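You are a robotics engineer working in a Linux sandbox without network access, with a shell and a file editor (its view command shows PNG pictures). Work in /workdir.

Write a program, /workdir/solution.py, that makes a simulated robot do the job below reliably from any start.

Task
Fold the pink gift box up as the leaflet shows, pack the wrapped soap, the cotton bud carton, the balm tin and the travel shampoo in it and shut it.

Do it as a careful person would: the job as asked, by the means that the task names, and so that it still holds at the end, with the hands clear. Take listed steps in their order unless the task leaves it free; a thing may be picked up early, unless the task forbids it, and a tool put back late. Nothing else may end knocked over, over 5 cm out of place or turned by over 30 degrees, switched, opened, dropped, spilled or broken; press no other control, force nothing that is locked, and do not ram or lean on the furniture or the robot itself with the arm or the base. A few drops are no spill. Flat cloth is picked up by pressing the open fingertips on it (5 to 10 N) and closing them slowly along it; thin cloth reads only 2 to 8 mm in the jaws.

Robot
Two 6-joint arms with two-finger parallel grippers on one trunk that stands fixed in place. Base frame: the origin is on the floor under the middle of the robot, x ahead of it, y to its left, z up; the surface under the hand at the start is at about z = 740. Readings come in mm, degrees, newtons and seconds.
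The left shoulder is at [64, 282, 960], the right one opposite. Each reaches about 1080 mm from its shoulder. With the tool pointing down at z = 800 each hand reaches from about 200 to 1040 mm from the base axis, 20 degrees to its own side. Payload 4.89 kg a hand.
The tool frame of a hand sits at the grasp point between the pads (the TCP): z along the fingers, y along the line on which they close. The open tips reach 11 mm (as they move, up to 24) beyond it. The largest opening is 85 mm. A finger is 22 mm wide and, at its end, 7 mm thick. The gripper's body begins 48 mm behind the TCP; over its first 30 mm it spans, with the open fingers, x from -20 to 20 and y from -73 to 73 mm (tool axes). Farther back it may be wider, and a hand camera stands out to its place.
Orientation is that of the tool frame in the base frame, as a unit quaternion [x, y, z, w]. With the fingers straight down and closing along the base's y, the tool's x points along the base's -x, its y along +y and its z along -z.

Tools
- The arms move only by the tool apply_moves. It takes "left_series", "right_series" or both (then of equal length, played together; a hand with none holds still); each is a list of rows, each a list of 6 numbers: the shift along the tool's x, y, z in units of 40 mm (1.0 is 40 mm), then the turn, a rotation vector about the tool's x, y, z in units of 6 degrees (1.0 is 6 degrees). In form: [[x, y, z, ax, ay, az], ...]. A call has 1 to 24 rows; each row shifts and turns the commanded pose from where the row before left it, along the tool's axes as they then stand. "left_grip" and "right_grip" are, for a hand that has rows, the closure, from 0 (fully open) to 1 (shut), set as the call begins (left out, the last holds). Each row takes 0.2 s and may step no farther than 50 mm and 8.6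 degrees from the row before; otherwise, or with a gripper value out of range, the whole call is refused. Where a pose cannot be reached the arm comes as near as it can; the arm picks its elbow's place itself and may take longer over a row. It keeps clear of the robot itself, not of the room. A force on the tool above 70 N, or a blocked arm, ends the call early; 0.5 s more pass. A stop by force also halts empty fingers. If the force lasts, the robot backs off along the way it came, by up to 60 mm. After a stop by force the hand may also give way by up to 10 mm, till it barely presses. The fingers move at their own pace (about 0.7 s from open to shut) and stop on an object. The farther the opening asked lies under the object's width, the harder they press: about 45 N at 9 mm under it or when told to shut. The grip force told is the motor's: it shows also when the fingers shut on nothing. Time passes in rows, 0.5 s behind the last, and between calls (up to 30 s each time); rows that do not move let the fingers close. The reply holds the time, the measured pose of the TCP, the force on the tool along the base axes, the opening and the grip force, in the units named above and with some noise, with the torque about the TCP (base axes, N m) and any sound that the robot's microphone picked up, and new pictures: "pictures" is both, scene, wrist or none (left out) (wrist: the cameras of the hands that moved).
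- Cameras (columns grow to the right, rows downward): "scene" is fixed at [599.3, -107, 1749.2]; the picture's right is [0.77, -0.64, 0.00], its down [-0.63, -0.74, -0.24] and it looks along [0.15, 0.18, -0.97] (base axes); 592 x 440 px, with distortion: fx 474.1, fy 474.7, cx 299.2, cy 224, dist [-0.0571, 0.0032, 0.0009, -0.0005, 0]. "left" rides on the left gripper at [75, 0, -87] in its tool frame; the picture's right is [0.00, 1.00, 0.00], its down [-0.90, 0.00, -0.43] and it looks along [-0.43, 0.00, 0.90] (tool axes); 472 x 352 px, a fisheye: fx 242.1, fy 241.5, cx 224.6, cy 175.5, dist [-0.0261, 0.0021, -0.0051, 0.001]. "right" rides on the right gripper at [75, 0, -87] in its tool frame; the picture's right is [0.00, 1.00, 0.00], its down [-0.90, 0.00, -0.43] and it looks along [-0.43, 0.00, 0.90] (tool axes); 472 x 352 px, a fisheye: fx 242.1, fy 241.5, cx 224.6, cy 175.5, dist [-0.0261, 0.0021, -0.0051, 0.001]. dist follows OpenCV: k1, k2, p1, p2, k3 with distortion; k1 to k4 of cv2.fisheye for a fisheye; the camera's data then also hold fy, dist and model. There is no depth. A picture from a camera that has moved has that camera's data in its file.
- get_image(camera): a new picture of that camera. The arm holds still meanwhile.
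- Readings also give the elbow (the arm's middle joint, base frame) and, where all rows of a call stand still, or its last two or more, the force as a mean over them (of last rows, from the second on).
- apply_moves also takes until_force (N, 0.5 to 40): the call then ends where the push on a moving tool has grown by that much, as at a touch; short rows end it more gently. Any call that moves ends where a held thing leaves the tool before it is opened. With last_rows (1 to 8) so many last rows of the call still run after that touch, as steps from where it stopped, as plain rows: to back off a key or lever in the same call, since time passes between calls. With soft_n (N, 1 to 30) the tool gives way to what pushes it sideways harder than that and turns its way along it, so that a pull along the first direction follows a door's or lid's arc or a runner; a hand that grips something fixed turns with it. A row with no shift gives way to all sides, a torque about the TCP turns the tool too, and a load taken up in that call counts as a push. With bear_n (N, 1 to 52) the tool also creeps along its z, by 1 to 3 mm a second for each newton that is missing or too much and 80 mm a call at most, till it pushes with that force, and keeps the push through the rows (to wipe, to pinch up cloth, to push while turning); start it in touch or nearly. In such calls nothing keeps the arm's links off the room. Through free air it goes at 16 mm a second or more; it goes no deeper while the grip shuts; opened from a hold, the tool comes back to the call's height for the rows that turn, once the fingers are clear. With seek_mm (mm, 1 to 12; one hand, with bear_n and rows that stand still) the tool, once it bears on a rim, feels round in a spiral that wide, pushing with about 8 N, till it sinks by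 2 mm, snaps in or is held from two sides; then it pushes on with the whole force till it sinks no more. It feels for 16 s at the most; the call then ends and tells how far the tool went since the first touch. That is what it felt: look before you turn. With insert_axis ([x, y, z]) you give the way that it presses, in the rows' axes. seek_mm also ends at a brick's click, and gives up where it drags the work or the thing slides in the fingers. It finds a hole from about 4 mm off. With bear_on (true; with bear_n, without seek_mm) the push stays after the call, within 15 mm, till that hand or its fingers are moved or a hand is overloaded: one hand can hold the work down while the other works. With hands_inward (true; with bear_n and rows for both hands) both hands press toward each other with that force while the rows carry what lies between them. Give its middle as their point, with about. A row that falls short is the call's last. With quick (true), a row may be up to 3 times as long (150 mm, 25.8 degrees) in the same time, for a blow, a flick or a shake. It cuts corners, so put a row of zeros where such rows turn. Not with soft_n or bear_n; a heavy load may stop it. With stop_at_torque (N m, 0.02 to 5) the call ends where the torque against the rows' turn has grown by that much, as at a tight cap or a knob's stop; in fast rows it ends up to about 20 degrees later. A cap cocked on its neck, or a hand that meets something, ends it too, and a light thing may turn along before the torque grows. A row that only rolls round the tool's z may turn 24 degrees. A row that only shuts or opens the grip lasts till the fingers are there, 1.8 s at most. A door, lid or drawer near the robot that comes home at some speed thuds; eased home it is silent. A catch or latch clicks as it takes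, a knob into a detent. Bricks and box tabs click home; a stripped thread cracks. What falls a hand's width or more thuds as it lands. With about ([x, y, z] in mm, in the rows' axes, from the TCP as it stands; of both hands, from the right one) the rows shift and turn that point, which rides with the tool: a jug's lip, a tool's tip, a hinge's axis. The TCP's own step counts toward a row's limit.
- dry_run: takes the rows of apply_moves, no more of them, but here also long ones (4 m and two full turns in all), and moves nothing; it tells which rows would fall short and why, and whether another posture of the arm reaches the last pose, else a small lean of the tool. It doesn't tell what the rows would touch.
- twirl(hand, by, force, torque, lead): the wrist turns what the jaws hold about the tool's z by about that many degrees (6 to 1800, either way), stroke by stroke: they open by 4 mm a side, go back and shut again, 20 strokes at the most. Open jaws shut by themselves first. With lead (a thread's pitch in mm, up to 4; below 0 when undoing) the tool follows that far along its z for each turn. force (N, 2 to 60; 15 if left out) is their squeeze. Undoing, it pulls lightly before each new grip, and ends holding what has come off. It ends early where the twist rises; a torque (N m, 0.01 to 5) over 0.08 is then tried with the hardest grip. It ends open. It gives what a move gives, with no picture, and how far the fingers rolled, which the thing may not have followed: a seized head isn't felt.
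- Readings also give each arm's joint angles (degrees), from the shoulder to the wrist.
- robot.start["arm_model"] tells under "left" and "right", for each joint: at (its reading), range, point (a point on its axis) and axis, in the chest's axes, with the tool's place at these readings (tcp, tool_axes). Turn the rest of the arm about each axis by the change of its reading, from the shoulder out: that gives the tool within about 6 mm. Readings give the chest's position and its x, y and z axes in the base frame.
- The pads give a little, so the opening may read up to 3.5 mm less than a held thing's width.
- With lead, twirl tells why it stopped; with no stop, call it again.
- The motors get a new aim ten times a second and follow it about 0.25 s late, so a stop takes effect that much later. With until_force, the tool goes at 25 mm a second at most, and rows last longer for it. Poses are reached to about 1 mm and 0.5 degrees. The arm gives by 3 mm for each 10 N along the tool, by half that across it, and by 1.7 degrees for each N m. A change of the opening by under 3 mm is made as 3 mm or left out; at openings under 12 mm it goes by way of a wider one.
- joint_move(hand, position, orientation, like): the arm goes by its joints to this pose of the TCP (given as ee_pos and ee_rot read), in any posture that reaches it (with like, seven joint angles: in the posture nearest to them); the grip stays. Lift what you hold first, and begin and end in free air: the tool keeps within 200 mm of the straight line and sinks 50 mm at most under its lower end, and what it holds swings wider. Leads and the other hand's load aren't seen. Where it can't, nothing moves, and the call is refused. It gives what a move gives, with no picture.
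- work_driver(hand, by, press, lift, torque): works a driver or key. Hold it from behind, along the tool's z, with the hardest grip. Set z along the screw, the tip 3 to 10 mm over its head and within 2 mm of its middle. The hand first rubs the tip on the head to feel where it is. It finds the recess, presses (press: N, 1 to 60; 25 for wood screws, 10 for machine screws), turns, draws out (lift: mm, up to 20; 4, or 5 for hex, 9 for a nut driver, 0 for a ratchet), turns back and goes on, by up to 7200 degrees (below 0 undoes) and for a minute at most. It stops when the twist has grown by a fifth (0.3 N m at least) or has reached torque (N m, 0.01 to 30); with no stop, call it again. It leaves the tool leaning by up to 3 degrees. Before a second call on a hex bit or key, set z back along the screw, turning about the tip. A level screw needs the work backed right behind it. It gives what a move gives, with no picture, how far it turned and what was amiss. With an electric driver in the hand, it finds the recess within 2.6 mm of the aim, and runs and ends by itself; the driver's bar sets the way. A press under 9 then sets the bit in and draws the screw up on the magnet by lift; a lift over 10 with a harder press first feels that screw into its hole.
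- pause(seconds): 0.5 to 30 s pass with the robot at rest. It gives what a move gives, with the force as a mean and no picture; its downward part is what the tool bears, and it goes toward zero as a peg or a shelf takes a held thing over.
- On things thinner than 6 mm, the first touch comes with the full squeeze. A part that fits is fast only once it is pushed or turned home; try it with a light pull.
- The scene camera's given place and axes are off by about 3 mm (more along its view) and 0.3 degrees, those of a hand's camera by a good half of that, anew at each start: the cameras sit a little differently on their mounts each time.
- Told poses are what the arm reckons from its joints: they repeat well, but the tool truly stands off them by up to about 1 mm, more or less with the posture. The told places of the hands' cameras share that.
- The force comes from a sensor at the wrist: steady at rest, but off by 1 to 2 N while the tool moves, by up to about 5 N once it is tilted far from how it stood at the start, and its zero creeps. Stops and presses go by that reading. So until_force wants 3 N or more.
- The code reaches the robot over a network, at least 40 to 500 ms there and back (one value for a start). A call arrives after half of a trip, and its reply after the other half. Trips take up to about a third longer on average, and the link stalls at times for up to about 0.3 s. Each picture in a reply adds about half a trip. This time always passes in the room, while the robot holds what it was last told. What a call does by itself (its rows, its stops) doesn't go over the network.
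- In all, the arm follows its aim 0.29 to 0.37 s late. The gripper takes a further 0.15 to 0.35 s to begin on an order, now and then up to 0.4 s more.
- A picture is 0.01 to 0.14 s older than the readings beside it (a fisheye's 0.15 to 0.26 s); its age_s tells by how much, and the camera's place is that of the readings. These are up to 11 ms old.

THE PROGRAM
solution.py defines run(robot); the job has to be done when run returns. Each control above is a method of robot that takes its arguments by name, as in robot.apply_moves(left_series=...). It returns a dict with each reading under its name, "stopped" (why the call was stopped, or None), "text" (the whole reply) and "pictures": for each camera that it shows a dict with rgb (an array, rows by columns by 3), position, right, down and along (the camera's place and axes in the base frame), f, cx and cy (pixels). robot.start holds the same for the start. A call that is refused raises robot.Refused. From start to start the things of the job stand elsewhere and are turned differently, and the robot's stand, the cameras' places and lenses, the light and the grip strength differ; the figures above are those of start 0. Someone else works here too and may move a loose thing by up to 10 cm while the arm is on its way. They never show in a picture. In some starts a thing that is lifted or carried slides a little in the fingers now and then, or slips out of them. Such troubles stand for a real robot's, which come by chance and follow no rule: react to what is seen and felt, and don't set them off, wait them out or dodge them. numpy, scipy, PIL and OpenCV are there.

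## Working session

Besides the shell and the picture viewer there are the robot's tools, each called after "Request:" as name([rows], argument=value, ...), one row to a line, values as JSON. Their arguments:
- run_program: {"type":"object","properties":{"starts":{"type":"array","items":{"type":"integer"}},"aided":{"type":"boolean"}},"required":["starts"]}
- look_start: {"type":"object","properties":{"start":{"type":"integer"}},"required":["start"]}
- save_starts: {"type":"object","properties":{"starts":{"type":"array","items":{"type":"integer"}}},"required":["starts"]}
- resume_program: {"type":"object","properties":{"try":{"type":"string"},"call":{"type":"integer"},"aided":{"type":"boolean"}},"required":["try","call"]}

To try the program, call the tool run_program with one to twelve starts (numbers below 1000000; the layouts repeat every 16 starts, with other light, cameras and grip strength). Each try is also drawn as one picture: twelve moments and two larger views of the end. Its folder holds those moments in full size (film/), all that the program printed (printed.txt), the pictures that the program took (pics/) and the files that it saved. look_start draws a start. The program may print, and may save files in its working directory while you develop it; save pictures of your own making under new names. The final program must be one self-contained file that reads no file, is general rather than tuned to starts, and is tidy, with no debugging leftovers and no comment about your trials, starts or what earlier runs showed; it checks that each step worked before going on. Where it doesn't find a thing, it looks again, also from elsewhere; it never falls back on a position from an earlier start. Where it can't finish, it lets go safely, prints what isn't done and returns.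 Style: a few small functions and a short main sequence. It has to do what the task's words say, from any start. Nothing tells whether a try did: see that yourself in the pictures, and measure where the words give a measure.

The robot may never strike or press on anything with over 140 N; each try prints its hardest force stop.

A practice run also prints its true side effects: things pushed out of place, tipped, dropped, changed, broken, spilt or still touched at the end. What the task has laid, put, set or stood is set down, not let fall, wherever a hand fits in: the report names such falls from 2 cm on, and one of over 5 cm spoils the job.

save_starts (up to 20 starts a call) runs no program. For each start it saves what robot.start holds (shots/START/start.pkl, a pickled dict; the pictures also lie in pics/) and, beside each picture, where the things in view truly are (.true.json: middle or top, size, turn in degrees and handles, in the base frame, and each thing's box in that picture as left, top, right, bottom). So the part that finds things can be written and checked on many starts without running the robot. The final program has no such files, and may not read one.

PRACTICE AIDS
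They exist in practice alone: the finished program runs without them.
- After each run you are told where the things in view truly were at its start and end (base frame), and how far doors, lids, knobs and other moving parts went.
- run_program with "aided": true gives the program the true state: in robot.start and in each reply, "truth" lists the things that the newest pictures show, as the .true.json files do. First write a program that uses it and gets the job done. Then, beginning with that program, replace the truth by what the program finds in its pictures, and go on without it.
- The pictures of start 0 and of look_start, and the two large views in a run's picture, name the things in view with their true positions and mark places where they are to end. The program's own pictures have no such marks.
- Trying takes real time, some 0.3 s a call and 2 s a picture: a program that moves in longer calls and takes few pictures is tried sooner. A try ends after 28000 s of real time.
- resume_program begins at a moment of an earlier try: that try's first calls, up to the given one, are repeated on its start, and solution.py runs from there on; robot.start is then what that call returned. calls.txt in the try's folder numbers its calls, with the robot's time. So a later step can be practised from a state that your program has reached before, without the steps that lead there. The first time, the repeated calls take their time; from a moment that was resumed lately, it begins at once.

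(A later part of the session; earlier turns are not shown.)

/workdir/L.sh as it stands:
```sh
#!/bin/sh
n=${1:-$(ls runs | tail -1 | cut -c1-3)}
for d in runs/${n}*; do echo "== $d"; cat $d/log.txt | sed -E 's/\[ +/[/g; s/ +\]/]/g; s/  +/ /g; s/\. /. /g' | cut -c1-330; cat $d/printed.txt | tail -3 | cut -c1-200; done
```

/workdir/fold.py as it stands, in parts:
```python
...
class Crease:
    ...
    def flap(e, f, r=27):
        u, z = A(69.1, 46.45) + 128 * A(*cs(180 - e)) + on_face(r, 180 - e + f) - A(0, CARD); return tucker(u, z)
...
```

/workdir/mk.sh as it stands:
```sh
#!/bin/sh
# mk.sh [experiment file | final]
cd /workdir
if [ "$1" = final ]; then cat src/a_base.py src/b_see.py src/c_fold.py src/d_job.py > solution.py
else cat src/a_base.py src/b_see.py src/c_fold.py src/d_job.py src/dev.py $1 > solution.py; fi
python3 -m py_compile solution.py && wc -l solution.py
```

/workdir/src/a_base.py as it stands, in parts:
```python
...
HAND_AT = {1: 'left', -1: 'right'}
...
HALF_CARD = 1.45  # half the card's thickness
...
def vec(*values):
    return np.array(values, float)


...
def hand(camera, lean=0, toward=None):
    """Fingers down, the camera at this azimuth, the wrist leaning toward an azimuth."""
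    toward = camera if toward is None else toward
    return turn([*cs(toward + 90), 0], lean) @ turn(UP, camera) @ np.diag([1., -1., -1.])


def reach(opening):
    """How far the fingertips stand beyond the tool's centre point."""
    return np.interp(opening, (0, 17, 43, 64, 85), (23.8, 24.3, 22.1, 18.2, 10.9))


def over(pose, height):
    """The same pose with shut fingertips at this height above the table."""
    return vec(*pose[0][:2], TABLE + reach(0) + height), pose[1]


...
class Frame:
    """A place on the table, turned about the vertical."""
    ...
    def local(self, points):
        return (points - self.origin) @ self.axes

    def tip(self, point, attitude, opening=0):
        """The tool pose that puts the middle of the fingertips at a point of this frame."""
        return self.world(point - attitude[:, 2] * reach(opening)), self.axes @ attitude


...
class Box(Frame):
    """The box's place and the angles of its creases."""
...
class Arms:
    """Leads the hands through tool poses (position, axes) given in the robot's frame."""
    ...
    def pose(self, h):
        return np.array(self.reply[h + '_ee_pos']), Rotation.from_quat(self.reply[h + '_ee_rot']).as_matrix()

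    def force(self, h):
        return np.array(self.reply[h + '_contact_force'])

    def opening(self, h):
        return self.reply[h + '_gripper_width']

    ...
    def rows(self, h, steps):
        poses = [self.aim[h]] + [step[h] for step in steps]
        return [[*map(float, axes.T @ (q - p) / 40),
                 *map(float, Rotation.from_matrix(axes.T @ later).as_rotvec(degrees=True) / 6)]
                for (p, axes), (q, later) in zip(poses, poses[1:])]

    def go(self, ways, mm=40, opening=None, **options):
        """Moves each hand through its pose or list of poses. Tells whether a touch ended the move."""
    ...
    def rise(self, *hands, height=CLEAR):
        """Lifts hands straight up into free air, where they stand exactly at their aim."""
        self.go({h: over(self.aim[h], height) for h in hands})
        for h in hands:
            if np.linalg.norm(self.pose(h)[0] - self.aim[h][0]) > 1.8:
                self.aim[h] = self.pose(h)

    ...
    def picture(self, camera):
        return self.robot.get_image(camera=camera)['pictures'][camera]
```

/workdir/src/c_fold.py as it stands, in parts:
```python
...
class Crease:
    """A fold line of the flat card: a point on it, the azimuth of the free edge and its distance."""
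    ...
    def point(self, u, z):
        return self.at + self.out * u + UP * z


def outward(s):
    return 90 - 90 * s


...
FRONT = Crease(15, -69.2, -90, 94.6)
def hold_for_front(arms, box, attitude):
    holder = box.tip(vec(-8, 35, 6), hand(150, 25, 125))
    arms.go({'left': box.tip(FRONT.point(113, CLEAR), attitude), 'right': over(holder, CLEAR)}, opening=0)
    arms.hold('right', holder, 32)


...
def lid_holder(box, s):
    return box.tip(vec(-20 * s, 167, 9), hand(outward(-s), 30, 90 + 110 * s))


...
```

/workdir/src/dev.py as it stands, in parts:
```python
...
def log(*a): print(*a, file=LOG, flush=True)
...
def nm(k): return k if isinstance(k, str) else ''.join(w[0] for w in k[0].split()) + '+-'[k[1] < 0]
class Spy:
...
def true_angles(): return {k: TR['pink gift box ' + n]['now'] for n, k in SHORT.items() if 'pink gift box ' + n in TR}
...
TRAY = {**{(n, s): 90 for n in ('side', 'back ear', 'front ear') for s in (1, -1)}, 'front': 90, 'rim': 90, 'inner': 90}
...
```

```bash
cd /workdir && ./L.sh 021 && sed -n 155,200p runs/021_start1/calls.txt | cut -c1-220; cat sim.py | head -150; cat r1.py
```

```text
== runs/021_start1
mount [-1.4 1. 0.6] [-1.7 -0.3 3.2] station [653. 0.] [-2. -1. 5.] [-1. 0. 0.] [-1. -1. 0.] [-2.1 -0.1 -2.]
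[14] t=9 survey off[110.3 55.3 18.6] err[1.3 1.3 -0.4]
[14] > park travel shampoo
 [18] see travel base0 [-0.1 0.4 -2.] (749.0, 1)
 [21] see travel base0 [-0.4 0.1 -2.] (749.0, 1)
[35] t=37 watch off[108.1 54.4 18.8] err[-0.9 0.4 -0.2]
[35] > drag
[48] t=55 watch off[15.2 3.4 4.6] err[-0.8 0.4 0.6]
[48] > drag
[61] t=71 watch off[1.3 0.4 1.] err[-1.7 0.4 -0.]
[61] > fold_side 1
[81] t=113 watch off[2.4 0.1 1.] err[-1.6 1.1 -0.] s+=99/92 be+=0/-34 fe+=0/-34
[81] > fold_side -1
[101] t=156 watch off[3.4 0.8 0.9] err[-1.6 0.8 -0.1] s-=98/91 be-=0/-30 fe-=0/-30
[101] > fold_ears -1
[120] t=205 watch off[4.3 1.2 1.2] err[-1.7 1.2 0.2] be-=94/94 fe-=92/87
[120] > fold_ears 1
[139] t=254 watch off[5.5 1.1 0.9] err[-2.5 1.1 -0.1] be+=98/95 fe+=86/88 s+=99/89
[139] > raise_front
[160] t=301 watch off[6. 0.7 1.] err[-2. 0.7 0.] front=45/49 rim=5/4 inner=8/1
[160] > roll_front
[183] t=338 watch off[6.1 1.7 1.2] err[-1.9 0.7 0.2] front=53/50 rim=50/54 inner=19/41
[183] > roll_front
 [192] force 50 ['fold', '_attempt', 'roll_front', 'go']
[192] INTERRUPTED a hand could not reach its place ['roll_front:562', 'go:212']
real 755s
Looking again: a hand could not reach its place
Not done: a hand could not reach its place
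== runs/021_start13
mount [-1.3 0.5 -1.2] [0.5 -0.9 2.9] station [499. 90.] [-0.6 -0.4 0.9] [-0.2 -1.2 -0.3] [-1. -3. -0.] [-2.2 -1.1 -0.1]
[14] t=12 survey off[6.4 -32. 133.8] err[-2.6 0. -0.2]
[14] > drag
[27] t=39 watch off[14.5 -55.3 62.7] err[-0.5 -0.3 -0.3]
[27] > drag
[40] t=63 watch off[22.9 -52.1 42.2] err[-0.1 -1.1 0.2]
[40] > park cotton bud carton
 [44] see cotton base0 [-0.2 0.1 -0.3] (749.0, 0)
 [47] see cotton base0 [-6.9 0.9 0.] (749.0, 0)
[47] INTERRUPTED the cotton bud carton is no longer where it was ['park:887', 'pick_up:772']
[53] t=82 watch off[23. -52.2 42.2] err[-0. -1.2 0.2]
[53] > drag
[66] t=106 watch off[-18. -8.8 18.2] err[-0. -1.8 0.2]
[66] > drag
[79] t=128 watch off[-8.4 0.8 8.] err[-0.4 -1.2 -0.]
[79] > drag
[92] t=150 watch off[-2. 0.4 3.1] err[-1. -1.6 0.1]
[92] > drag
[105] t=171 watch off[0.3 0.1 1.1] err[-0.7 -0.9 0.1]
[105] > fold_side 1
[125] t=218 watch off[1.8 -0.8 1.1] err[-0.2 -1.8 0.1] s+=98/92 be+=0/-33 fe+=0/-33
[125] > fold_side -1
[145] t=266 watch off[1.1 0.7 0.8] err[-1.9 -1.3 -0.2] s-=99/92 be-=0/-33 fe-=0/-33
[145] > fold_ears -1
[164] t=321 watch off[2.9 1.4 0.8] err[-1.1 -0.6 -0.2] be-=94/96 fe-=94/88
[164] > fold_ears 1
[183] t=376 watch off[4. 0.8 0.6] err[-1. -1.2 -0.4] be+=100/94 fe+=87/85
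[183] > raise_front
[204] t=431 watch off[3.2 0.8 0.4] err[-0.8 -1.2 -0.6] front=43/49 rim=14/4 inner=-0/1 s+=98/89
[204] > roll_front
 [220] note: heard: click, click
[227] t=478 watch off[3.6 2.3 0.3] err[-1.4 -0.7 -0.7] front=87/89 rim=90/95 inner=90/84 fe+=87/90
[227] > raise_back
[243] t=520 watch off[4. 2.9 -0.2] err[-2. -1.1 -0.2] back=37/36
[243] > fold_flap
 [252] note: left hand out of reach, approached as far as the arm can: row 18 (row 18: the arm would meet the robot's body; short by 17.0 mm and 7.0 degrees)
[252] INTERRUPTED a hand could not reach its place ['fold_flap:611', 'go:212']
[258] t=552 watch off[5.4 3. 0.2] err[-0.6 -1. 0.2] back=6/6 flap=8/0
[258] > fold_flap
 [267] note: left hand out of reach, approached as far as the arm can: row 18 (row 18: the arm would meet the robot's body; short by 17.0 mm and 7.0 degrees)
[267] INTERRUPTED a hand could not reach its place ['fold_flap:611', 'go:212']
[273] t=585 watch off[5.4 2. 0.1] err[-1.6 -1. 0.1] back=4/5 flap=9/0
[273] > fold_flap
 [282] note: left hand out of reach, approached as far as the arm can: row 18 (row 18: the arm would meet the robot's body; short by 16.0 mm and 7.0 degrees)
[282] INTERRUPTED a hand could not reach its place ['fold_flap:611', 'go:212']
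[288] t=618 watch off[5.6 2.1 0.1] err[-2.4 -0.9 0.1] back=4/5 flap=8/0
real 1159s
Looking again: a hand could not reach its place
Looking again: a hand could not reach its place
Not done: folding the flap did not work
155 296.4 s apply_moves
156 299.9 s apply_moves
157 300.9 s pause
158 301.0 s get_image
159 301.1 s get_image
160 301.7 s get_image
161 304.3 s apply_moves
162 306.3 s apply_moves
163 307.7 s apply_moves
164 309.4 s apply_moves
165 310.8 s apply_moves
166 316.3 s apply_moves
167 317.4 s apply_moves
168 319.8 s apply_moves
169 321.6 s apply_moves
170 323.7 s apply_moves
171 324.8 s apply_moves
172 326.4 s apply_moves
173 327.5 s apply_moves
174 328.8 s apply_moves
175 330.0 s apply_moves
176 331.8 s apply_moves
177 333.5 s apply_moves
178 335.2 s apply_moves
179 337.1 s apply_moves
180 338.2 s pause
181 338.3 s get_image
182 338.4 s get_image
183 338.9 s get_image
184 341.4 s apply_moves
185 343.4 s apply_moves
186 344.7 s apply_moves
187 346.4 s apply_moves
188 347.8 s apply_moves
189 353.3 s apply_moves
190 354.4 s apply_moves
191 356.4 s apply_moves
192 357.6 s apply_moves
193 359.3 s apply_moves
"""rough replica of box + grippers, my own estimates"""
import numpy as np, mujoco, cv2, pickle, copy
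from scipy.spatial import ConvexHull
from scipy.spatial.transform import Rotation as Rot
START = pickle.load(open('/workdir/shots/0/start.pkl', 'rb'))
T = 1.45
def rect(x0, x1, y0, y1): return [(x0, y0), (x1, y0), (x1, y1), (x0, y1)]
def mir(P): return [(-x, y) for x, y in P]
BE = [(84, 66), (124.5, 66), (124.5, 98), (113.5, 118.5), (84, 118.5)]
FE = [(84, -66), (124.5, -66), (124.5, -103), (113.5, -123.5), (84, -123.5)]
WG = [(77, 120), (88, 124), (100, 137), (113.3, 161), (113.3, 221), (77, 235)]
PANELS = {  # parent, pivot, axis, outline, crease length
 'base': (None, (0, 0), None, rect(-81, 81, -69, 69), 0),
 'R': ('base', (81.5, 0), (0, -1, 0), rect(81.5, 126.5, -66, 66), 131), 'L': ('base', (-81.5, 0), (0, 1, 0), rect(-126.5, -81.5, -66, 66), 131),
 'Rbe': ('R', (104, 66), (1, 0, 0), BE, 41), 'Lbe': ('L', (-104, 66), (1, 0, 0), mir(BE), 41),
 'Rfe': ('R', (104, -66), (-1, 0, 0), FE, 41), 'Lfe': ('L', (-104, -66), (-1, 0, 0), mir(FE), 41),
 'front': ('base', (0, -69.2), (-1, 0, 0), rect(-81.5, 81.5, -114.2, -69.2), 163), 'top': ('front', (0, -114.2), (-1, 0, 0), rect(-78, 78, -121.1, -114.2), 156),
 'inner': ('top', (0, -121.1), (-1, 0, 0), rect(-78, 78, -163.8, -121.1), 156),
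 'back': ('base', (0, 69.1), (1, 0, 0), rect(-81.5, 81.5, 69.1, 114.1), 163), 'lid': ('back', (0, 114.1), (1, 0, 0), rect(-77, 77, 114.1, 242.1), 154),
 'Rw': ('lid', (77, 178), (0, -1, 0), WG, 115), 'Lw': ('lid', (-77, 178), (0, 1, 0), mir(WG), 115),
 'flap': ('lid', (0, 242.1), (1, 0, 0), [(71.5, 242.1), (60, 279), (-60, 279), (-71.5, 242.1)], 143)}
ITEMS = {'soap': ((62, 40, 19), .045, '.2 .7 .3'), 'carton': ((76, 38, 18), .012, '.5 .4 .9'), 'tin': ((41, 41, 18), .02, '1 .5 .1'), 'shampoo': ((70, 34, 19), .035, '.9 .8 .1')}
S = lambda v: ' '.join('%.6f' % (x / 1000) for x in np.ravel(v))
def build(x, y, yaw, x0, items, mu):
    meshes = []
    def mesh(V):
        meshes.append(f'<mesh name="m{len(meshes)}" vertex="{S(V)}"/>'); return f'type="mesh" mesh="m{len(meshes)-1}"'
    def panel(n):
        par, piv, ax, P, L = PANELS[n]
        V = [(a, b, z) for a, b in P for z in (-T, T)]
        j = '<freejoint name="base"/>' if par is None else f'<joint name="{n}" pos="{S((*piv,0))}" axis="{ax[0]} {ax[1]} {ax[2]}" armature="2e-5" damping="{L/131*.004}" frictionloss="{L/131*.014}" range="-90 178" solreffriction=".004 1" solimpfriction=".99 .999 .001"/>'
        pos = f'pos="{S((x,y,740+T))}" euler="0 0 {yaw}"' if par is None else ''
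        col = {'base': '.9 .55 .6', 'inner': '.8 .4 .7', 'flap': '.9 .7 .4'}.get(n, '.7 .6 .95' if n.endswith('e') else '.6 .85 .7' if n.endswith('w') else '1 .6 .65')
        return f'<body name="{n}" {pos}>{j}<geom name="{n}" {mesh(V)} density="150" friction="{mu}" rgba="{col} 1"/>' + ''.join(panel(c) for c in PANELS if PANELS[c][0] == n) + '</body>'
    def prism(P, w, s): return mesh([(a, s * b, c) for b, c in P for a in (-w, w)])
    def gripper(h):
        G = f'contype="{2 if h=="left" else 4}" conaffinity="{5 if h=="left" else 3}" mass=".02" rgba=".35 .35 .38 1"'
        o = f'<body name="{h}" pos="0 {.3 if h=="left" else -.3} 1.2" gravcomp="1"><freejoint name="{h}"/><inertial pos="0 0 0" mass="3" diaginertia=".03 .03 .03"/>'
        cyl = lambda r, a, b: mesh([(r * np.cos(t), r * np.sin(t), z) for t in np.arange(12) * np.pi / 6 for z in (a, b)])
        o += f'<geom name="{h}_body" {cyl(40,-200,-100)} {G}/><geom name="{h}_palm" {mesh([(a*p,b*q,z) for a in (-1,1) for b in (-1,1) for p,q,z in ((30,36,-100),(18,42,-84),(16,20,-63),(18,38,-72))])} {G}/>'
        o += f'<geom name="{h}_cam" type="box" size="{S((17,21,15))}" pos="{S((81,0,-100))}" euler="0 -25.5 0" {G}/><geom name="{h}_plug" type="box" size="{S((17,18,17))}" pos="{S((-49,0,-95))}" {G}/>'
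        for s, f in ((1, 'p'), (-1, 'n')):
            J = f'axis="{s} 0 0" armature=".02" damping=".3"'
            o += f'<body pos="{S((0,s*30.6,-83.6))}" gravcomp="1"><joint name="{h}{f}o" {J}/><geom name="{h}{f}_driver" {prism([(0,-6),(0,6),(33,3),(33,-10)],6,s)} {G}/><geom name="{h}{f}_coupler" {prism([(26,-8),(36,-8),(43,45),(39,49),(33,47)],13.5,s)} {G}/></body>'
            o += f'<body pos="{S((0,s*13.2,-77.6))}" gravcomp="1"><joint name="{h}{f}s" {J}/><geom name="{h}{f}_link" {prism([(-4,4),(4,-4),(42,41),(40,48),(33,48)],19.5,s)} {G}/>'
            o += f'<body pos="{S((0,s*37,44))}" gravcomp="1"><joint name="{h}{f}f" {J}/>'
            o += f'<geom name="{h}{f}_foll" {prism([(-4,-5),(21,-11),(22,-3),(6,8),(-4,7)],13.5,s)} {G}/><geom name="{h}{f}_back" {prism([(0,6),(6,6),(5,35),(1,39),(0,39)],8,s)} {G}/>'
            o += f'<geom name="{h}{f}_pad" type="box" size="{S((11,4,18.75))}" pos="{S((0,s*-3.5,25.8))}" {G.replace(".35 .35 .38",".6 .6 .6")} friction=".65" priority="1"/></body></body>'
        return o + '</body>'
    world = panel('base') + gripper('left') + gripper('right')
    for n, (px, py, a) in items.items():
        sz, m, c = ITEMS[n]
        g = mesh([(20.5 * np.cos(t), 20.5 * np.sin(t), z) for t in np.arange(16) * np.pi / 8 for z in (-9, 9)]) if n == 'tin' else f'type="box" size="{S(np.array(sz)/2)}"'
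        world += f'<body name="{n}" pos="{S((px,py,740+sz[2]/2))}" euler="0 0 {a}"><freejoint name="{n}"/><geom name="{n}" {g} mass="{m}" friction=".5" rgba="{c} 1"/></body>'
    eq = ''.join(f'<joint joint1="{h}{a}" joint2="{h}ps" polycoef="0 {k} 0 0 0" solref=".004 1" solimp=".98 .995 .001"/>' for h in ('left', 'right') for a, k in (('po', 1), ('pf', -1), ('no', 1), ('ns', 1), ('nf', -1)))
    act = ''.join(f'<position joint="{h}ps" kp="60" kv="1" forcerange="-5 5"/>' for h in ('left', 'right'))
    return f'''<mujoco><option timestep=".002" cone="elliptic" impratio="10" integrator="implicitfast" noslip_iterations="5"/>
<default><geom solref=".004 1" solimp=".98 .999 .0005" friction="{mu}"/></default><asset>{''.join(meshes)}</asset>
<worldbody><geom name="table" type="box" size=".4 .6 .02" pos="{S((x0+400,0,720))}" rgba=".8 .78 .7 1"/>{world}</worldbody>
<equality>{eq}<connect name="latch" body1="inner" body2="base" anchor="0 -.163 0" active="false" solref=".01 1"/></equality><actuator>{act}</actuator></mujoco>'''

class Arm:
    def __init__(s, h):
        m = START['arm_model'][h]; s.at = np.array(m['at']); s.q = s.at.copy(); s.rng = np.array(m['range'])
        s.P = np.array(m['point']) + [0, 0, 960]; s.ax = np.array(m['axis']); s.tcp = np.array(m['tcp']) + [0, 0, 960]; s.R = np.array(m['tool_axes']).T
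    def fk(s, q):
        R = np.eye(3); t = np.zeros(3); P = []; A = []; F = []
        for i in range(7):
            p = R @ s.P[i] + t; a = R @ s.ax[i]; P.append(p); A.append(a)
            if i != 2:
                Q = cv2.Rodrigues(a * np.radians(q[i] - s.at[i]))[0]; R = Q @ R; t = Q @ (t - p) + p
        return R @ s.tcp + t, R @ s.R, np.array(P), np.array(A)
    def ik(s, p, R):
        for _ in range(30):
            t, Q, P, A = s.fk(s.q); e = np.r_[p - t, 200 * cv2.Rodrigues(R @ Q.T)[0].ravel()]
            if np.abs(e).max() < .2: break
            J = np.vstack([np.cross(A, t - P).T, 200 * A.T]); dq = np.degrees(J.T @ np.linalg.solve(J @ J.T + 25 * np.eye(6), e))
            s.q = np.clip(s.q + dq * min(1, 15 / np.abs(dq).max()), s.rng[:, 0], s.rng[:, 1])
        z = Q[:, 2]; w3 = t - 242 * z; a = A[4] * np.sign(A[4] @ (P[5] - P[4]))
        s.caps = [(P[1], P[3] + (P[1] - P[0]), 58), (P[3], P[4], 42), (P[4] - 45 * a, P[5], 44), (P[5] - 50 * (w3 - P[5]) / 100, w3, 44), (w3 - 50 * z, t - 110 * z, 44), (t - 100 * z + 75 * Q[:, 0], t - 100 * z + 85 * Q[:, 0], 26), (t - 65 * z - 55 * Q[:, 1], t - 65 * z + 55 * Q[:, 1], 20)]
        return np.linalg.norm(e)
def gap(c1, c2):
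    u = np.linspace(0, 1, 9)[:, None]; f = lambda c: (np.concatenate([a + u * (b - a) for a, b, r in c]), np.repeat([r for a, b, r in c], 9))
    (P, r), (Q, t) = f(c1), f(c2)
    return (np.linalg.norm(P[:, None] - Q[None], axis=2) - r[:, None] - t[None]).min()
class Refused(Exception): pass
class Robot:
    Refused = Refused
    def __init__(s, x=600, y=0, yaw=90, x0=400, items={}, rho=.46, stiff=1, mu=.45, bias=0, seed=0):
        s.m = mujoco.MjModel.from_xml_string(build(x, y, yaw, x0, items, mu)); s.d = mujoco.MjData(s.m); s.m.dof_armature[:3] = .3; s.m.dof_armature[3:6] = 1e-3; mujoco.mj_setConst(s.m, s.d); s.rho = rho; s.stiff = stiff; s.x0 = x0
        s.J = [n for n in PANELS if n != 'base']; s.jid = np.array([s.m.joint(n).id for n in s.J]); s.qa = s.m.jnt_qposadr[s.jid]
        s.L = np.array([PANELS[n][4] for n in s.J]) / 131; s.top = np.zeros(len(s.J)); s.H = ('left', 'right')
        rng = np.random.default_rng(seed); s.bias = {h: rng.uniform(-1, 1, 3) * bias for h in s.H}
        s.cmd = {h: (np.array(START[h + '_ee_pos']), Rot.from_quat(START[h + '_ee_rot']).as_matrix()) for h in s.H}
        s.aim = dict(s.cmd); s.grip = np.zeros(2); s.w = np.zeros(2); s.F = {h: np.zeros(3) for h in s.H}; s.arms = {h: Arm(h) for h in s.H}; s.bearing = set()
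        for h in s.H: s.d.joint(h).qpos[:] = [*s.cmd[h][0] / 1000, *Rot.from_matrix(s.cmd[h][1]).as_quat(scalar_first=True)]
        s.notes = []; s.frames = []; s.film = None; s.touch = {}; s.worst = {}; mujoco.mj_forward(s.m, s.d); s.step(.1); s.start = s.read()
    def angles(s): return dict(zip(s.J, np.degrees(s.d.qpos[s.qa])))
    def step(s, dt, to=None):
        m, d = s.m, s.d; n = max(1, round(dt / .01)); fr = dict(s.aim); to = to or {}
        rv = {h: cv2.Rodrigues(fr[h][1].T @ to[h][1])[0] for h in to}; bid = [m.body(h).id for h in s.H]; va = [m.joint(h).dofadr[0] for h in s.H]
        for k in range(1, n + 1):
            s.top = np.maximum(s.top, np.degrees(d.qpos[s.qa])); t = np.maximum(s.top, 1)
            M = np.interp(t, [0, 12, 40, 80, 180], [0, .21, .21, .105, .11]) * s.L * s.stiff; rest = np.minimum(np.maximum(t - 12, 0), s.rho * t)
            q = np.degrees(d.qpos[s.qa]); k0 = M / np.radians(t - rest); s.rest = np.minimum(np.maximum(getattr(s, 'rest', rest), np.minimum(np.maximum(q - 12, 0), s.rho * q)), np.where([n == 'back' for n in s.J], q + 9, 999)); rest = s.rest
            m.jnt_stiffness[s.jid] = k0; m.qpos_spring[s.qa] = np.radians(rest)
            for nm in 'RL':
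                for en in ('be', 'fe'): m.geom(nm + en).contype = m.geom(nm + en).conaffinity = int(d.joint(nm).qpos[0] < 1.85 or d.joint(nm + en).qpos[0] > .5)
            s.w += np.clip(s.grip - s.w, -.014, .014); w = 85.4 * (1 - s.w) - 9 * (s.w > .999)
            d.ctrl[:] = np.arccos((37 - (85.4 - w) / 2) / 57.5) - np.arccos(37 / 57.5)
            for h in to: s.aim[h] = (fr[h][0] + (to[h][0] - fr[h][0]) * k / n, fr[h][1] @ cv2.Rodrigues(rv[h] * k / n)[0])
            for h, b, v in zip(s.H, bid, va):
                R = d.xmat[b].reshape(3, 3); e = R.T @ (s.aim[h][0] + s.bias[h] - d.xpos[b] * 1000)
                f = R @ (e * [4, 4, 2.6]); vel = (to[h][0] - fr[h][0]) / (n * 10) if h in to else 0
                om = R @ rv[h].ravel() / (n * .01) if h in to else 0
                m.dof_damping[v:v + 3] = 220; m.dof_damping[v + 3:v + 6] = 2
                d.xfrc_applied[b, :3] = f + 220 * vel; d.xfrc_applied[b, 3:] = 34 * cv2.Rodrigues(s.aim[h][1] @ R.T)[0].ravel() + 2 * om
            mujoco.mj_step(m, d, 5)
            for h, b, v in zip(s.H, bid, va): s.F[h] = d.qfrc_constraint[v:v + 3].copy()
            if not d.eq_active[-1] and np.linalg.norm(s.local('inner', (0, -163, 0)) - [0, -62.3, 3]) < 2.6:
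                d.eq_active[-1] = 1; m.eq_data[-1, 3:6] = [0, -.0623, .0031]; s.notes.append('sound: click')
        f6 = np.zeros(6)
        for i, c in enumerate(d.contact):
            a, b = sorted((m.geom(c.geom1).name, m.geom(c.geom2).name), key=lambda n: '_' not in n)
            if '_' in a:
                mujoco.mj_contactForce(m, d, i, f6)
                if f6[0] > .15: s.touch[a[0] + a[a.index('_'):], b] = max(s.touch.get((a[0] + a[a.index('_'):], b), 0), f6[0])
        if s.film and d.time >= s.film[0]: s.film[0] = d.time + s.film[1]; s.snap()
    def local(s, n, p):
        b, o = s.d.body(n), s.d.body('base'); return o.xmat.reshape(3, 3).T @ (b.xmat.reshape(3, 3) @ p + (b.xpos - o.xpos) * 1000)
    def pose(s, h):
        b = s.d.body(h); return b.xpos * 1000 - s.bias[h], b.xmat.reshape(3, 3).copy()
    def read(s, stopped=None):
        r = {'stopped': stopped, 'time_s': round(s.d.time, 1), 'pictures': {}, 'text': '\n'.join(s.notes + [stopped or ''])}; s.notes = []
        for h in s.H:
            p, R = s.pose(h); q = s.d.joint(h + 'ps').qpos[0] + np.arccos(37 / 57.5)
            r.update({h + '_ee_pos': p.round(1), h + '_ee_rot': Rot.from_matrix(R).as_quat(), h + '_contact_force': s.F[h].round(1), h + '_gripper_width': round(85.4 - 2 * (37 - 57.5 * np.cos(q)), 1), h + '_joint angles': s.arms[h].q.copy()})
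        return r
    def apply_moves(s, until_force=None, bear_n=None, bear_on=False, pictures=None, insert_axis=(0, 0, 1), **kw):
        rows = {h: np.array(kw[h + '_series']) for h in s.H if h + '_series' in kw}
        for i, h in enumerate(s.H):
            if h in rows:
                r = rows[h]; assert len(r) <= 24 and np.linalg.norm(r[:, :3], axis=1).max() <= 1.25 and np.linalg.norm(r[:, 3:], axis=1).max() <= 8.6 / 6
                s.grip[i] = kw.get(h + '_grip', s.grip[i])
                if h in s.bearing and (r.any() or h + '_grip' in kw): s.bearing.discard(h); s.cmd[h] = s.pose(h)
            elif h not in s.bearing and np.linalg.norm(s.F[h]) > 4: s.cmd[h] = s.aim[h] = s.pose(h)
        F0 = dict(s.F)
        for k in range(len(next(iter(rows.values())))):
            to = {h: (s.cmd[h][0] + s.cmd[h][1] @ r[k, :3] * 40, s.cmd[h][1] @ Rot.from_rotvec(r[k, 3:] * 6, degrees=True).as_matrix()) for h, r in rows.items()}
            for h in s.H:
import sim, sys, time
exec(open('src/a_base.py').read()+open('src/b_see.py').read()+open('src/c_fold.py').read()+open('src/d_job.py').read())
MAP={'R':('side',1),'L':('side',-1),'Rbe':('back ear',1),'Lbe':('back ear',-1),'Rfe':('front ear',1),'Lfe':('front ear',-1),'Rw':('wing',1),'Lw':('wing',-1),'top':'rim'}
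def where(r):
    o=r.d.body('base'); R=o.xmat.reshape(3,3); return Box(*(o.xpos[:2]*1000), np.degrees(np.arctan2(R[1,0],R[0,0])), {MAP.get(k,k):v for k,v in r.angles().items()})
def watch(r,arms):
    arms.rise(*HANDS,height=190); place=Frame(*where(r).xy,90)
    arms.go({HAND_AT[s]: place.tip(vec(130 * s, 50, 190), hand(outward(s), 20)) for s in (1, -1)}, opening=0)
def step(r,arms,st):
    try: st[1](arms,where(r),*st[2])
    except Interrupted as e: print('INT',e)
    watch(r,arms); print(st[0], r.report(), flush=True)
if __name__=='__main__':
    x,y=map(float,sys.argv[1:3]); r=sim.Robot(x=x,y=y,x0=x-205,rho=.56); arms=Arms(r); watch(r,arms)
    for st in FOLDS: step(r,arms,st)
    r.save('open'+sys.argv[1]); step(r,arms,SHUTTING)
```

```bash
cd /workdir && grep -n "def roll" -A45 fold.py | head -90; ls runs/ ; nproc; free -g
```

```text
110:def roll_front(g, B):
111-    h = 'left'; J = hand(0); c = Crease(15, -69.2, -90, 94.6)
112-    def outer(u, z, w=50): return B.tip(c.point(u - w / 2, z), J, reach=reach(w))
113-    def inner(u, z, w=34): return outer(u + w, z, w)
114-    g.go(left=[over(g.cmd[h], 100), inner(88, 100), inner(88, 58)], grip={h: 1 - 34 / 85})
115-    g.go(left=[inner(u + 8, z) for u, z in ((56, 58), (25, 72), (0, 80), (-14, 78), (-25, 69), (-31, 58), (-32, 49))], mm=6); g.show('rolled', h); T(g, h)
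116-    g.go(left=[inner(-25, 40), inner(-25, 30), inner(-24, 14)], mm=5, until_force=25); g.show('down', h); T(g, h)
117-    g.go(left=[outer(CARD, 14, 24)] * 2, grip={h: 1 - 22 / 85}); g.show(22, h)
118-    g.go(left=[outer(CARD, z, w) for z, w in ((14, 22), (15, 20), (16, 18), (17, 15), (18, 12), (20, 10), (20, 10))], grip={h: 1 - 6 / 85}); g.show('pinch', h); T(g, h)
119-    g.go(left=[outer(CARD, 14, 10)] * 2); g.show('pinch', h); T(g, h)
120-    g.go(left=[outer(CARD, 14, 10)] * 2, grip={h: 1 - 24 / 85})
121-    rise(g, h)
122-
123-def find_free_edge(g, B, h, c, R, depth=10):
124-    """Feel for a panel's edge that overhangs the table. Returns the placer of the finger's face."""
125-    L = c.length
126-    g.go(**{h: [B.tip(c.point(L + 20, 10), R), B.tip(c.point(L + 20, -depth), R)]})
127-    g.go(**{h: B.tip(c.point(L, -depth), R)}, mm=1.5, until_force=3.5)
128-    edge = (B.R.T @ (g.cmd[h][0] - B.tip(c.point(L, 0), R)[0])) @ c.out; log(f'edge {edge - 11:.1f}')
129-    return lambda u, z: B.tip(c.point(u + edge, z), R)
130-
131-def raise_back(g, B, edge, radii, dwell):
132-    """A leaning finger under the overhanging edge swings back wall and lid up."""
133-    h = 'right'; W, H = hand(0, 33, 180), hand(-45, 25)
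134-    def at(a, out=0):
135-        u, z = on_face(np.interp(a, (0, 90), radii), a)
136-        return B.tip(A(-edge - out, 69.1 + u + 8, z) + W[:, 2] * np.interp(a, (0, 90), (20, 30)) - W[:, 0] * 11, W)
137-    rise(g, 'left', 'right')
138-    g.go(left=B.tip([30, 0, CLEAR], H), right=over(at(0, 35), CLEAR), grip={'left': 1, 'right': 1})
139-    press(g, B, 'left', (30, 0), H, 25)
140-    g.go(right=[at(-2, 35), at(-2)], mm=25)
141-    g.go(right=[at(a) for a in np.linspace(0, 45, 10)], mm=20); g.show('raised', h); T(g, h)
142-    g.go(right=[at(a) for a in np.linspace(50, 96, 10)], mm=25); g.show('upright', h); T(g, h)
143-    if dwell: g.call('pause', seconds=dwell)
144-    g.go(right=[at(a) for a in np.linspace(85, 25, 7)] + [at(25, 85), over(at(25, 85), 190)], mm=40); T(g, h)
145-
146-def hold_lid(g, B, s):
147-    """The hand across from side s presses the lid flat."""
148-    h = HAND_AT[-s]; H = hand(90 + 90 * s, 30, 90 + 110 * s)
149-    g.go(**{h: B.tip([-20 * s, 167, 175 if s > 0 else 70], H)})
150-    press(g, B, h, (-20 * s, 167), H, 38, 9)
151-
152-def fold_flap(g, B):
153-    h = 'left'; W = hand(90, 20, 0); c = Crease(-20, 242.1, 90, 37); L = c.length
154-    g.go(left=[B.tip([130, 300, 170], W), B.tip(c.point(L + 20, 60), W)])
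155-    face = find_free_edge(g, B, h, c, W, 8)
002_start0
003_start0
004_start15
005_start15
006_start15
007_start15
008_start15
009_start15
010_start1
011_start1
012_start1
013_start1
014_start1
015_start1
016_start1
017_start1
018_start1
019_start1
020_start0
020_start13
020_start14
021_start1
021_start13
2
               total        used        free      shared  buff/cache   available
Mem:               3           0           3           0           0           3
Swap:              0           0           0
```

```bash
cd /workdir && cat >> src/dev.py <<'EOF'
def T(arms, tag, box=None, h='left', cam=None, keys=('front', 'rim', 'inner')):
    p = arms.picture(cam or h); A = true_angles(); t = TR.get('pink gift box'); F = Frame(*t['centre'][:2], t['yaw'])
    P, R = arms.pose(h); tip = F.local(P + R[:, 2] * reach(arms.opening(h)))
    log(f'[{N[0]}] {tag}', f'w{arms.opening(h):.1f} g{arms.reply[h + "_grasp_force"]:.0f} tip{tip} F{arms.force(h) @ F.axes}', *[f'{nm(k)}={A.get(k, np.nan):.0f}' for k in keys], vec(*t['centre'], t['yaw'], t['tilt']))
    cv2.imwrite(f'T{N[0]:03}.png', p['rgb'][..., ::-1])
EOF
cat > x1.py <<'EOF'
def experiment(robot):
    arms = Arms(Spy(robot)); box = Box(659, .7, 91, {**TRAY, 'front': 45, 'rim': 5, 'inner': 5})
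    def outer(u, z, opening):
        return box.tip(FRONT.point(u - opening / 2, z), hand(0), opening)
    def inner(*places):
        return [outer(u + 34, z, 34) for u, z in places]
    hold_for_front(arms, box, hand(0))
    arms.go({'left': inner((88, 100), (88, 58))}, opening=34)
    arms.go({'left': inner((64, 58), (33, 72), (8, 80), (-6, 78), (-17, 69), (-23, 58), (-24, 49))}, mm=6); T(arms, 'rolled')
    log(arms.go({'left': inner((-25, 40), (-25, 30), (-24, 14))}, mm=5, until_force=25)); T(arms, 'down')
    arms.go({'left': [outer(HALF_CARD, 14, 24)] * 2}, opening=22); T(arms, '22')
    lifting = ((14, 22), (15, 20), (16, 18), (17, 15), (18, 12), (20, 10), (20, 10))
    arms.go({'left': [outer(HALF_CARD, z, opening) for z, opening in lifting]}, opening=6); T(arms, 'pinch')
    for z in (22, 24, 26, 28):
        arms.go({'left': [outer(HALF_CARD, z, 10)] * 2}); T(arms, f'z{z}')
    arms.go({'left': [outer(HALF_CARD, 14, 10)] * 2}); T(arms, 'lowered')
    arms.go({'left': [outer(HALF_CARD, 14, 10)] * 2}, opening=24); T(arms, 'open')
    arms.rise('left', height=80); T(arms, 'risen')
EOF
./mk.sh x1.py
```

```text
1071 solution.py
```

Request:
resume_program(try="021_start1", call=157, aided=true)

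```text
start 1: the program ran to its end; ended at 336 s after 28 calls; force stops 0; side effects: gift box is still touched; picture: runs/022_start1/film.png
truly, at the start (base frame, mm): pink gift box middle [762.0, 54.0, 741.0], turned 109.0 degrees; wrapped soap middle [646.0, 351.0, 749.0], turned -95.0 degrees; pink gift box inside top [760.0, 53.0, 743.0], turned 109.0 degrees; cotton bud carton middle [816.0, 398.0, 749.0], turned -90.0 degrees; balm tin middle [781.0, -297.0, 749.0], turned 160.0 degrees; travel shampoo middle [872.0, -137.0, 749.0], turned -43.0 degrees; pink gift box left lid wing middle [620.0, -93.0, 741.0], turned to 0.0 degrees (shut 90.0, open 0.0); pink gift box lid flap middle [515.0, -29.0, 741.0], turned to 0.0 degrees (shut 90.0, open 0.0); pink gift box lid middle [593.0, -3.0, 741.0], turned to 0.0 degrees (shut 90.0, open 0.0); pink gift box left back ear middle [709.0, -74.0, 741.0], turned to 0.0 degrees (shut 90.0, open 0.0); pink gift box right side middle [728.0, 153.0, 741.0], turned to 0.0 degrees (shut 90.0, open 0.0); pink gift box right back ear middle [642.0, 123.0, 741.0], turned to 0.0 degrees (shut 90.0, open 0.0); pink gift box back wall middle [675.0, 25.0, 741.0], turned to -0.0 degrees (shut 90.0, open 0.0); pink gift box right front ear middle [818.0, 183.0, 741.0], turned to -0.0 degrees (shut 90.0, open 0.0); pink gift box right lid wing middle [560.0, 85.0, 741.0], turned to 0.0 degrees (shut 90.0, open 0.0); pink gift box left side middle [795.0, -45.0, 741.0], turned to 0.0 degrees (shut 90.0, open 0.0)
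truly, at the end (base frame, mm): pink gift box middle [661.0, 1.0, 741.0], turned 91.0 degrees; wrapped soap middle [646.0, 351.0, 749.0], turned -95.0 degrees; pink gift box inside top [660.0, 1.0, 743.0], turned 91.0 degrees; cotton bud carton middle [816.0, 398.0, 749.0], turned -90.0 degrees; balm tin middle [781.0, -297.0, 749.0], turned 160.0 degrees; travel shampoo middle [668.0, -240.0, 749.0], turned -44.0 degrees; pink gift box left back ear middle [599.0, -56.0, 764.0], turned to 94.2 degrees (shut 90.0, open 0.0); pink gift box back wall middle [569.0, -1.0, 741.0], turned to 0.0 degrees (shut 90.0, open 0.0); pink gift box wall top middle [727.0, 3.0, 787.0], turned to 75.3 degrees (shut 90.0, open 0.0); pink gift box right back ear middle [597.0, 56.0, 764.0], turned to 95.3 degrees (shut 90.0, open 0.0); pink gift box inner wall middle [723.0, 3.0, 766.0], turned to 103.5 degrees (shut 90.0, open 0.0); pink gift box left side middle [663.0, -80.0, 764.0], turned to 90.0 degrees (shut 90.0, open 0.0); pink gift box front wall middle [730.0, 3.0, 764.0], turned to 89.6 degrees (shut 90.0, open 0.0); pink gift box right side middle [660.0, 83.0, 764.0], turned to 90.0 degrees (shut 90.0, open 0.0); pink gift box lid middle [483.0, -2.0, 742.0], turned to -0.0 degrees (shut 90.0, open 0.0); pink gift box left lid wing middle [482.0, -96.0, 742.0], turned to 0.0 degrees (shut 90.0, open 0.0)
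truly, parts that move: pink gift box left lid wing turns from 90 (shut) to 0 (open) degrees: 0 at the start, 0 to 0 on the way, 0 at the end; pink gift box lid flap turns from 90 (shut) to 0 (open) degrees: 0 at the start, 0 to 0 on the way, 0 at the end; pink gift box lid turns from 90 (shut) to 0 (open) degrees: 0 at the start, 0 to 0 on the way, -0 at the end; pink gift box left back ear turns from 90 (shut) to 0 (open) degrees: 0 at the start, -56.8 to 160 on the way, 94.2 at the end; pink gift box right side turns from 90 (shut) to 0 (open) degrees: 0 at the start, 0 to 156 on the way, 90 at the end; pink gift box right back ear turns from 90 (shut) to 0 (open) degrees: 0 at the start, -63.6 to 161.3 on the way, 95.3 at the end; pink gift box back wall turns from 90 (shut) to 0 (open) degrees: -0 at the start, -0 to 4 on the way, 0 at the end; pink gift box right front ear turns from 90 (shut) to 0 (open) degrees: -0 at the start, -63.6 to 151.7 on the way, 89.6 at the end
```

```bash
cd /workdir && ./L.sh 022; cat > tile.py <<'EOF'
import sys, cv2, numpy as np
out, cols, *fs = sys.argv[1:]; cols = int(cols)
ims = [cv2.imread(f) for f in fs]
h, w = ims[0].shape[:2]
ims = [cv2.putText(cv2.resize(i, (w, h)), f.split('/')[-1], (4, 14), 0, .5, (0, 255, 255), 1) for i, f in zip(ims, fs)]
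ims += [np.zeros_like(ims[0])] * (-len(ims) % cols)
cv2.imwrite(out, np.vstack([np.hstack(ims[i:i + cols]) for i in range(0, len(ims), cols)]))
EOF
ls runs/022_start1/T*.png | tr '\n' ' '; python3 tile.py t.png 3 $(ls runs/022_start1/T*.png | sed -n '1,5p;9p')
```

```text
== runs/022_start1
[8] rolled w34.0 g0 tip[13.3 -58.5 51.4] F[-1.1 -1.2 4.2] front=91 rim=73 inner=11 [661. 1. 741. 91. 0.]
False
[10] down w34.9 g1 tip[12.7 -58.3 15.9] F[-1.1 1.2 4.1] front=90 rim=97 inner=52 [661. 1. 741. 91. 0.]
[12] 22 w24.8 g8 tip[13.1 -57.7 14.8] F[-2.4 -8.7 0.8] front=90 rim=97 inner=56 [661. 1. 741. 91. 0.]
[14] pinch w13.2 g22 tip[13.5 -63. 19.3] F[-1.9 -4.4 -4.1] front=89 rim=72 inner=101 [661. 1. 743. 91. 2.]
[16] z22 w10.5 g14 tip[14. -64. 21.] F[-1.8 -6.1 -5.8] front=90 rim=70 inner=109 [661. 1. 744. 91. 2.]
[18] z24 w10.1 g13 tip[14. -64.2 21.8] F[0.1 -7.1 -7.3] front=90 rim=70 inner=110 [661. 1. 745. 91. 3.]
[20] z26 w10.5 g13 tip[13.9 -63.7 23.6] F[1.3 -4. -7.3] front=90 rim=69 inner=110 [661. 1. 746. 91. 3.]
[22] z28 w10.5 g14 tip[13.7 -63.4 24.8] F[0.5 -2.7 -7.8] front=90 rim=69 inner=109 [661. 1. 746. 91. 4.]
[24] lowered w9.2 g12 tip[13.7 -65.3 15.3] F[0.5 -7.4 -0.3] front=90 rim=73 inner=107 [661. 1. 741. 91. 0.]
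[26] open w23.5 g0 tip[13.6 -65.7 15.7] F[-1.1 -0.6 0.8] front=90 rim=75 inner=104 [661. 1. 741. 91. 0.]
[28] risen w23.5 g0 tip[13.9 -61.4 80.2] F[-1. 0. 0.2] front=90 rim=75 inner=104 [661. 1. 741. 91. 0.]
real 76s
runs/022_start1/T008.png runs/022_start1/T010.png runs/022_start1/T012.png runs/022_start1/T014.png runs/022_start1/T016.png runs/022_start1/T018.png runs/022_start1/T020.png runs/022_start1/T022.png runs/022_start1/T024.png runs/022_start1/T026.png runs/022_start1/T028.png 
```

View /workdir/t.png

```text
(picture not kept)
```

```bash
cd /workdir
cat >> src/dev.py <<'EOF'
def dry(arms, ways):
    n = max(map(len, ways.values())); steps = [{h: w[min(i, len(w) - 1)] for h, w in ways.items()} for i in range(n)]
    r = arms.robot.robot.dry_run(**{h + '_series': arms.rows(h, steps) for h in ways})
    return r['text'].replace('\n', ' / ')
EOF
cat > x2.py <<'EOF'
import re
def experiment(robot):
    arms = Arms(Spy(robot)); first = True
    for bx, by in ((495, 90), (505, 92), (495, 45), (495, 0), (540, 66)):
        box = Box(bx, by, 90)
        for s, cam, lean, X in ((1, 90, 20, -20), (1, 90, 8, 0), (1, 90, 30, -35), (1, 60, 20, -20), (1, 0, 20, -20), (1, -80, 20, -20), (-1, 90, 20, -20), (-1, 90, 30, -35)):
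            att = hand(90 + s * (cam - 90), lean, outward(s)); flap = Crease(X * s, 242.1, 90, 37)
            way = [box.tip(p, att) for p in (vec(130 * s, 300, 170), flap.point(57, 60), flap.point(57, -8), flap.point(40, 10), flap.point(10, 25))]
            t = dry(arms, {HAND_AT[s]: way, HAND_AT[-s]: [over(lid_holder(box, s), 175), lid_holder(box, s)]})
            if first: log(t); first = False
            log((bx, by), (s, cam, lean, X), re.findall(r'(left|right)?[^/]*?row (\d+): ([^;]*); short by ([\d.]+) mm and ([\d.]+)', t)[:3] or t[:90])
EOF
./mk.sh x2.py; sed -n 236,244p runs/021_start13/calls.txt
```

```text
1068 solution.py
236 510.5 s apply_moves
237 512.3 s apply_moves
238 514.3 s apply_moves
239 518.2 s apply_moves
240 519.5 s pause
241 519.9 s get_image
242 520.4 s get_image
243 521.2 s get_image
244 524.1 s apply_moves
```

Request:
resume_program(try="021_start13", call=240, aided=true)

```text
start 13: the program ran to its end; ended at 535 s after 40 calls; force stops 0; side effects: none; picture: runs/023_start13/film.png
truly, at the start (base frame, mm): pink gift box middle [508.0, 58.0, 741.0], turned -136.0 degrees; wrapped soap middle [448.0, 377.0, 749.0], turned -8.0 degrees; pink gift box inside top [509.0, 57.0, 743.0], turned -136.0 degrees; cotton bud carton middle [654.0, 310.0, 749.0], turned -11.0 degrees; balm tin middle [693.0, -265.0, 749.0], turned -105.0 degrees; travel shampoo middle [641.0, -391.0, 749.0], turned 151.0 degrees; pink gift box right lid wing middle [566.0, -137.0, 741.0], turned to 0.0 degrees (shut 90.0, open 0.0); pink gift box right back ear middle [497.0, -79.0, 741.0], turned to 0.0 degrees (shut 90.0, open 0.0); pink gift box left front ear middle [517.0, 198.0, 741.0], turned to -0.0 degrees (shut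 90.0, open 0.0); pink gift box lid middle [632.0, -70.0, 741.0], turned to 0.0 degrees (shut 90.0, open 0.0); pink gift box back wall middle [572.0, -8.0, 741.0], turned to -0.0 degrees (shut 90.0, open 0.0); pink gift box lid flap middle [689.0, -129.0, 741.0], turned to 0.0 degrees (shut 90.0, open 0.0); pink gift box right side middle [433.0, -14.0, 741.0], turned to 0.0 degrees (shut 90.0, open 0.0); pink gift box left side middle [583.0, 131.0, 741.0], turned to 0.0 degrees (shut 90.0, open 0.0); pink gift box left lid wing middle [701.0, -7.0, 741.0], turned to 0.0 degrees (shut 90.0, open 0.0); pink gift box inner wall middle [408.0, 161.0, 741.0], turned to 0.0 degrees (shut 90.0, open 0.0)
truly, at the end (base frame, mm): pink gift box middle [505.0, 94.0, 742.0], turned 90.0 degrees; wrapped soap middle [448.0, 377.0, 749.0], turned -8.0 degrees; pink gift box inside top [503.0, 94.0, 743.0], turned 90.0 degrees; cotton bud carton middle [694.0, 391.0, 749.0], turned -13.0 degrees; balm tin middle [693.0, -265.0, 749.0], turned -105.0 degrees; travel shampoo middle [641.0, -391.0, 749.0], turned 151.0 degrees; pink gift box left lid wing middle [346.0, -1.0, 808.0], turned to -0.0 degrees (shut 90.0, open 0.0); pink gift box right lid wing middle [345.0, 187.0, 808.0], turned to 0.1 degrees (shut 90.0, open 0.0); pink gift box right side middle [504.0, 175.0, 764.0], turned to 90.0 degrees (shut 90.0, open 0.0); pink gift box left side middle [505.0, 12.0, 764.0], turned to 90.2 degrees (shut 90.0, open 0.0); pink gift box right back ear middle [441.0, 149.0, 764.0], turned to 93.8 degrees (shut 90.0, open 0.0); pink gift box left back ear middle [442.0, 37.0, 764.0], turned to 95.6 degrees (shut 90.0, open 0.0); pink gift box lid middle [348.0, 93.0, 807.0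], turned to 0.4 degrees (shut 90.0, open 0.0); pink gift box right front ear middle [570.0, 147.0, 764.0], turned to 89.6 degrees (shut 90.0, open 0.0); pink gift box left front ear middle [571.0, 41.0, 764.0], turned to 89.6 degrees (shut 90.0, open 0.0); pink gift box lid flap middle [282.0, 92.0, 856.0], turned to 0.1 degrees (shut 90.0, open 0.0)
truly, parts that move: pink gift box right lid wing turns from 90 (shut) to 0 (open) degrees: 0 at the start, 0 to 0.1 on the way, 0.1 at the end; pink gift box right back ear turns from 90 (shut) to 0 (open) degrees: 0 at the start, -61.1 to 158.7 on the way, 93.8 at the end; pink gift box left front ear turns from 90 (shut) to 0 (open) degrees: -0 at the start, -61.1 to 150.9 on the way, 89.6 at the end; pink gift box lid turns from 90 (shut) to 0 (open) degrees: 0 at the start, 0 to 10.2 on the way, 0.4 at the end; pink gift box back wall turns from 90 (shut) to 0 (open) degrees: -0 at the start, -0 to 90.5 on the way, 36.5 at the end; pink gift box lid flap turns from 90 (shut) to 0 (open) degrees: 0 at the start, 0 to 0.1 on the way, 0.1 at the end; pink gift box right side turns from 90 (shut) to 0 (open) degrees: 0 at the start, 0 to 155.2 on the way, 90 at the end; pink gift box left side turns from 90 (shut) to 0 (open) degrees: 0 at the start, 0 to 155.3 on the way, 90.2 at the end
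```

```bash
cd /workdir && cut -c1-260 runs/023_start13/log.txt
```

```text
left hand would fall short: row 1, 2 (row 1: the arm would meet the robot's body; short by 42.0 mm and 14.0 degrees; another posture of the arm reaches the last pose)
(495, 90) (1, 90, 20, -20) [('left', '1', "the arm would meet the robot's body", '42.0', '14.0')]
(495, 90) (1, 90, 8, 0) every row is in reach
(495, 90) (1, 90, 30, -35) [('left', '1', "the arm would meet the robot's body", '65.0', '22.0')]
(495, 90) (1, 60, 20, -20) [('left', '1', "the arm would meet the robot's body", '39.0', '9.0')]
(495, 90) (1, 0, 20, -20) [('left', '1', "the arm would meet the robot's body", '28.0', '0.0')]
(495, 90) (1, -80, 20, -20) [('left', '1', 'joint 6 at its end (1 is at the shoulder)', '15.0', '5.0')]
(495, 90) (-1, 90, 20, -20) every row is in reach
(495, 90) (-1, 90, 30, -35) every row is in reach
(505, 92) (1, 90, 20, -20) [('left', '1', "the arm would meet the robot's body", '34.0', '12.0')]
(505, 92) (1, 90, 8, 0) every row is in reach
(505, 92) (1, 90, 30, -35) [('left', '1', "the arm would meet the robot's body", '57.0', '20.0')]
(505, 92) (1, 60, 20, -20) [('left', '1', "the arm would meet the robot's body", '31.0', '7.0')]
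(505, 92) (1, 0, 20, -20) [('left', '1', "the arm would meet the robot's body", '20.0', '0.0')]
(505, 92) (1, -80, 20, -20) [('left', '1', 'joint 6 at its end (1 is at the shoulder)', '13.0', '4.0')]
(505, 92) (-1, 90, 20, -20) every row is in reach
(505, 92) (-1, 90, 30, -35) every row is in reach
(495, 45) (1, 90, 20, -20) every row is in reach
(495, 45) (1, 90, 8, 0) every row is in reach
(495, 45) (1, 90, 30, -35) [('left', '1', "the arm would meet the robot's body", '43.0', '14.0')]
(495, 45) (1, 60, 20, -20) every row is in reach
(495, 45) (1, 0, 20, -20) [('left', '3', "the arm would meet the robot's body", '26.0', '0.0')]
(495, 45) (1, -80, 20, -20) every row is in reach
(495, 45) (-1, 90, 20, -20) every row is in reach
(495, 45) (-1, 90, 30, -35) every row is in reach
(495, 0) (1, 90, 20, -20) every row is in reach
(495, 0) (1, 90, 8, 0) every row is in reach
(495, 0) (1, 90, 30, -35) every row is in reach
(495, 0) (1, 60, 20, -20) every row is in reach
(495, 0) (1, 0, 20, -20) [('left', '3', "the arm would meet the robot's body", '27.0', '0.0')]
(495, 0) (1, -80, 20, -20) every row is in reach
(495, 0) (-1, 90, 20, -20) every row is in reach
(495, 0) (-1, 90, 30, -35) every row is in reach
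(540, 66) (1, 90, 20, -20) every row is in reach
(540, 66) (1, 90, 8, 0) every row is in reach
(540, 66) (1, 90, 30, -35) [('left', '1', "the arm would meet the robot's body", '13.0', '5.0')]
(540, 66) (1, 60, 20, -20) every row is in reach
(540, 66) (1, 0, 20, -20) every row is in reach
(540, 66) (1, -80, 20, -20) every row is in reach
(540, 66) (-1, 90, 20, -20) every row is in reach
(540, 66) (-1, 90, 30, -35) every row is in reach
real 21s
```

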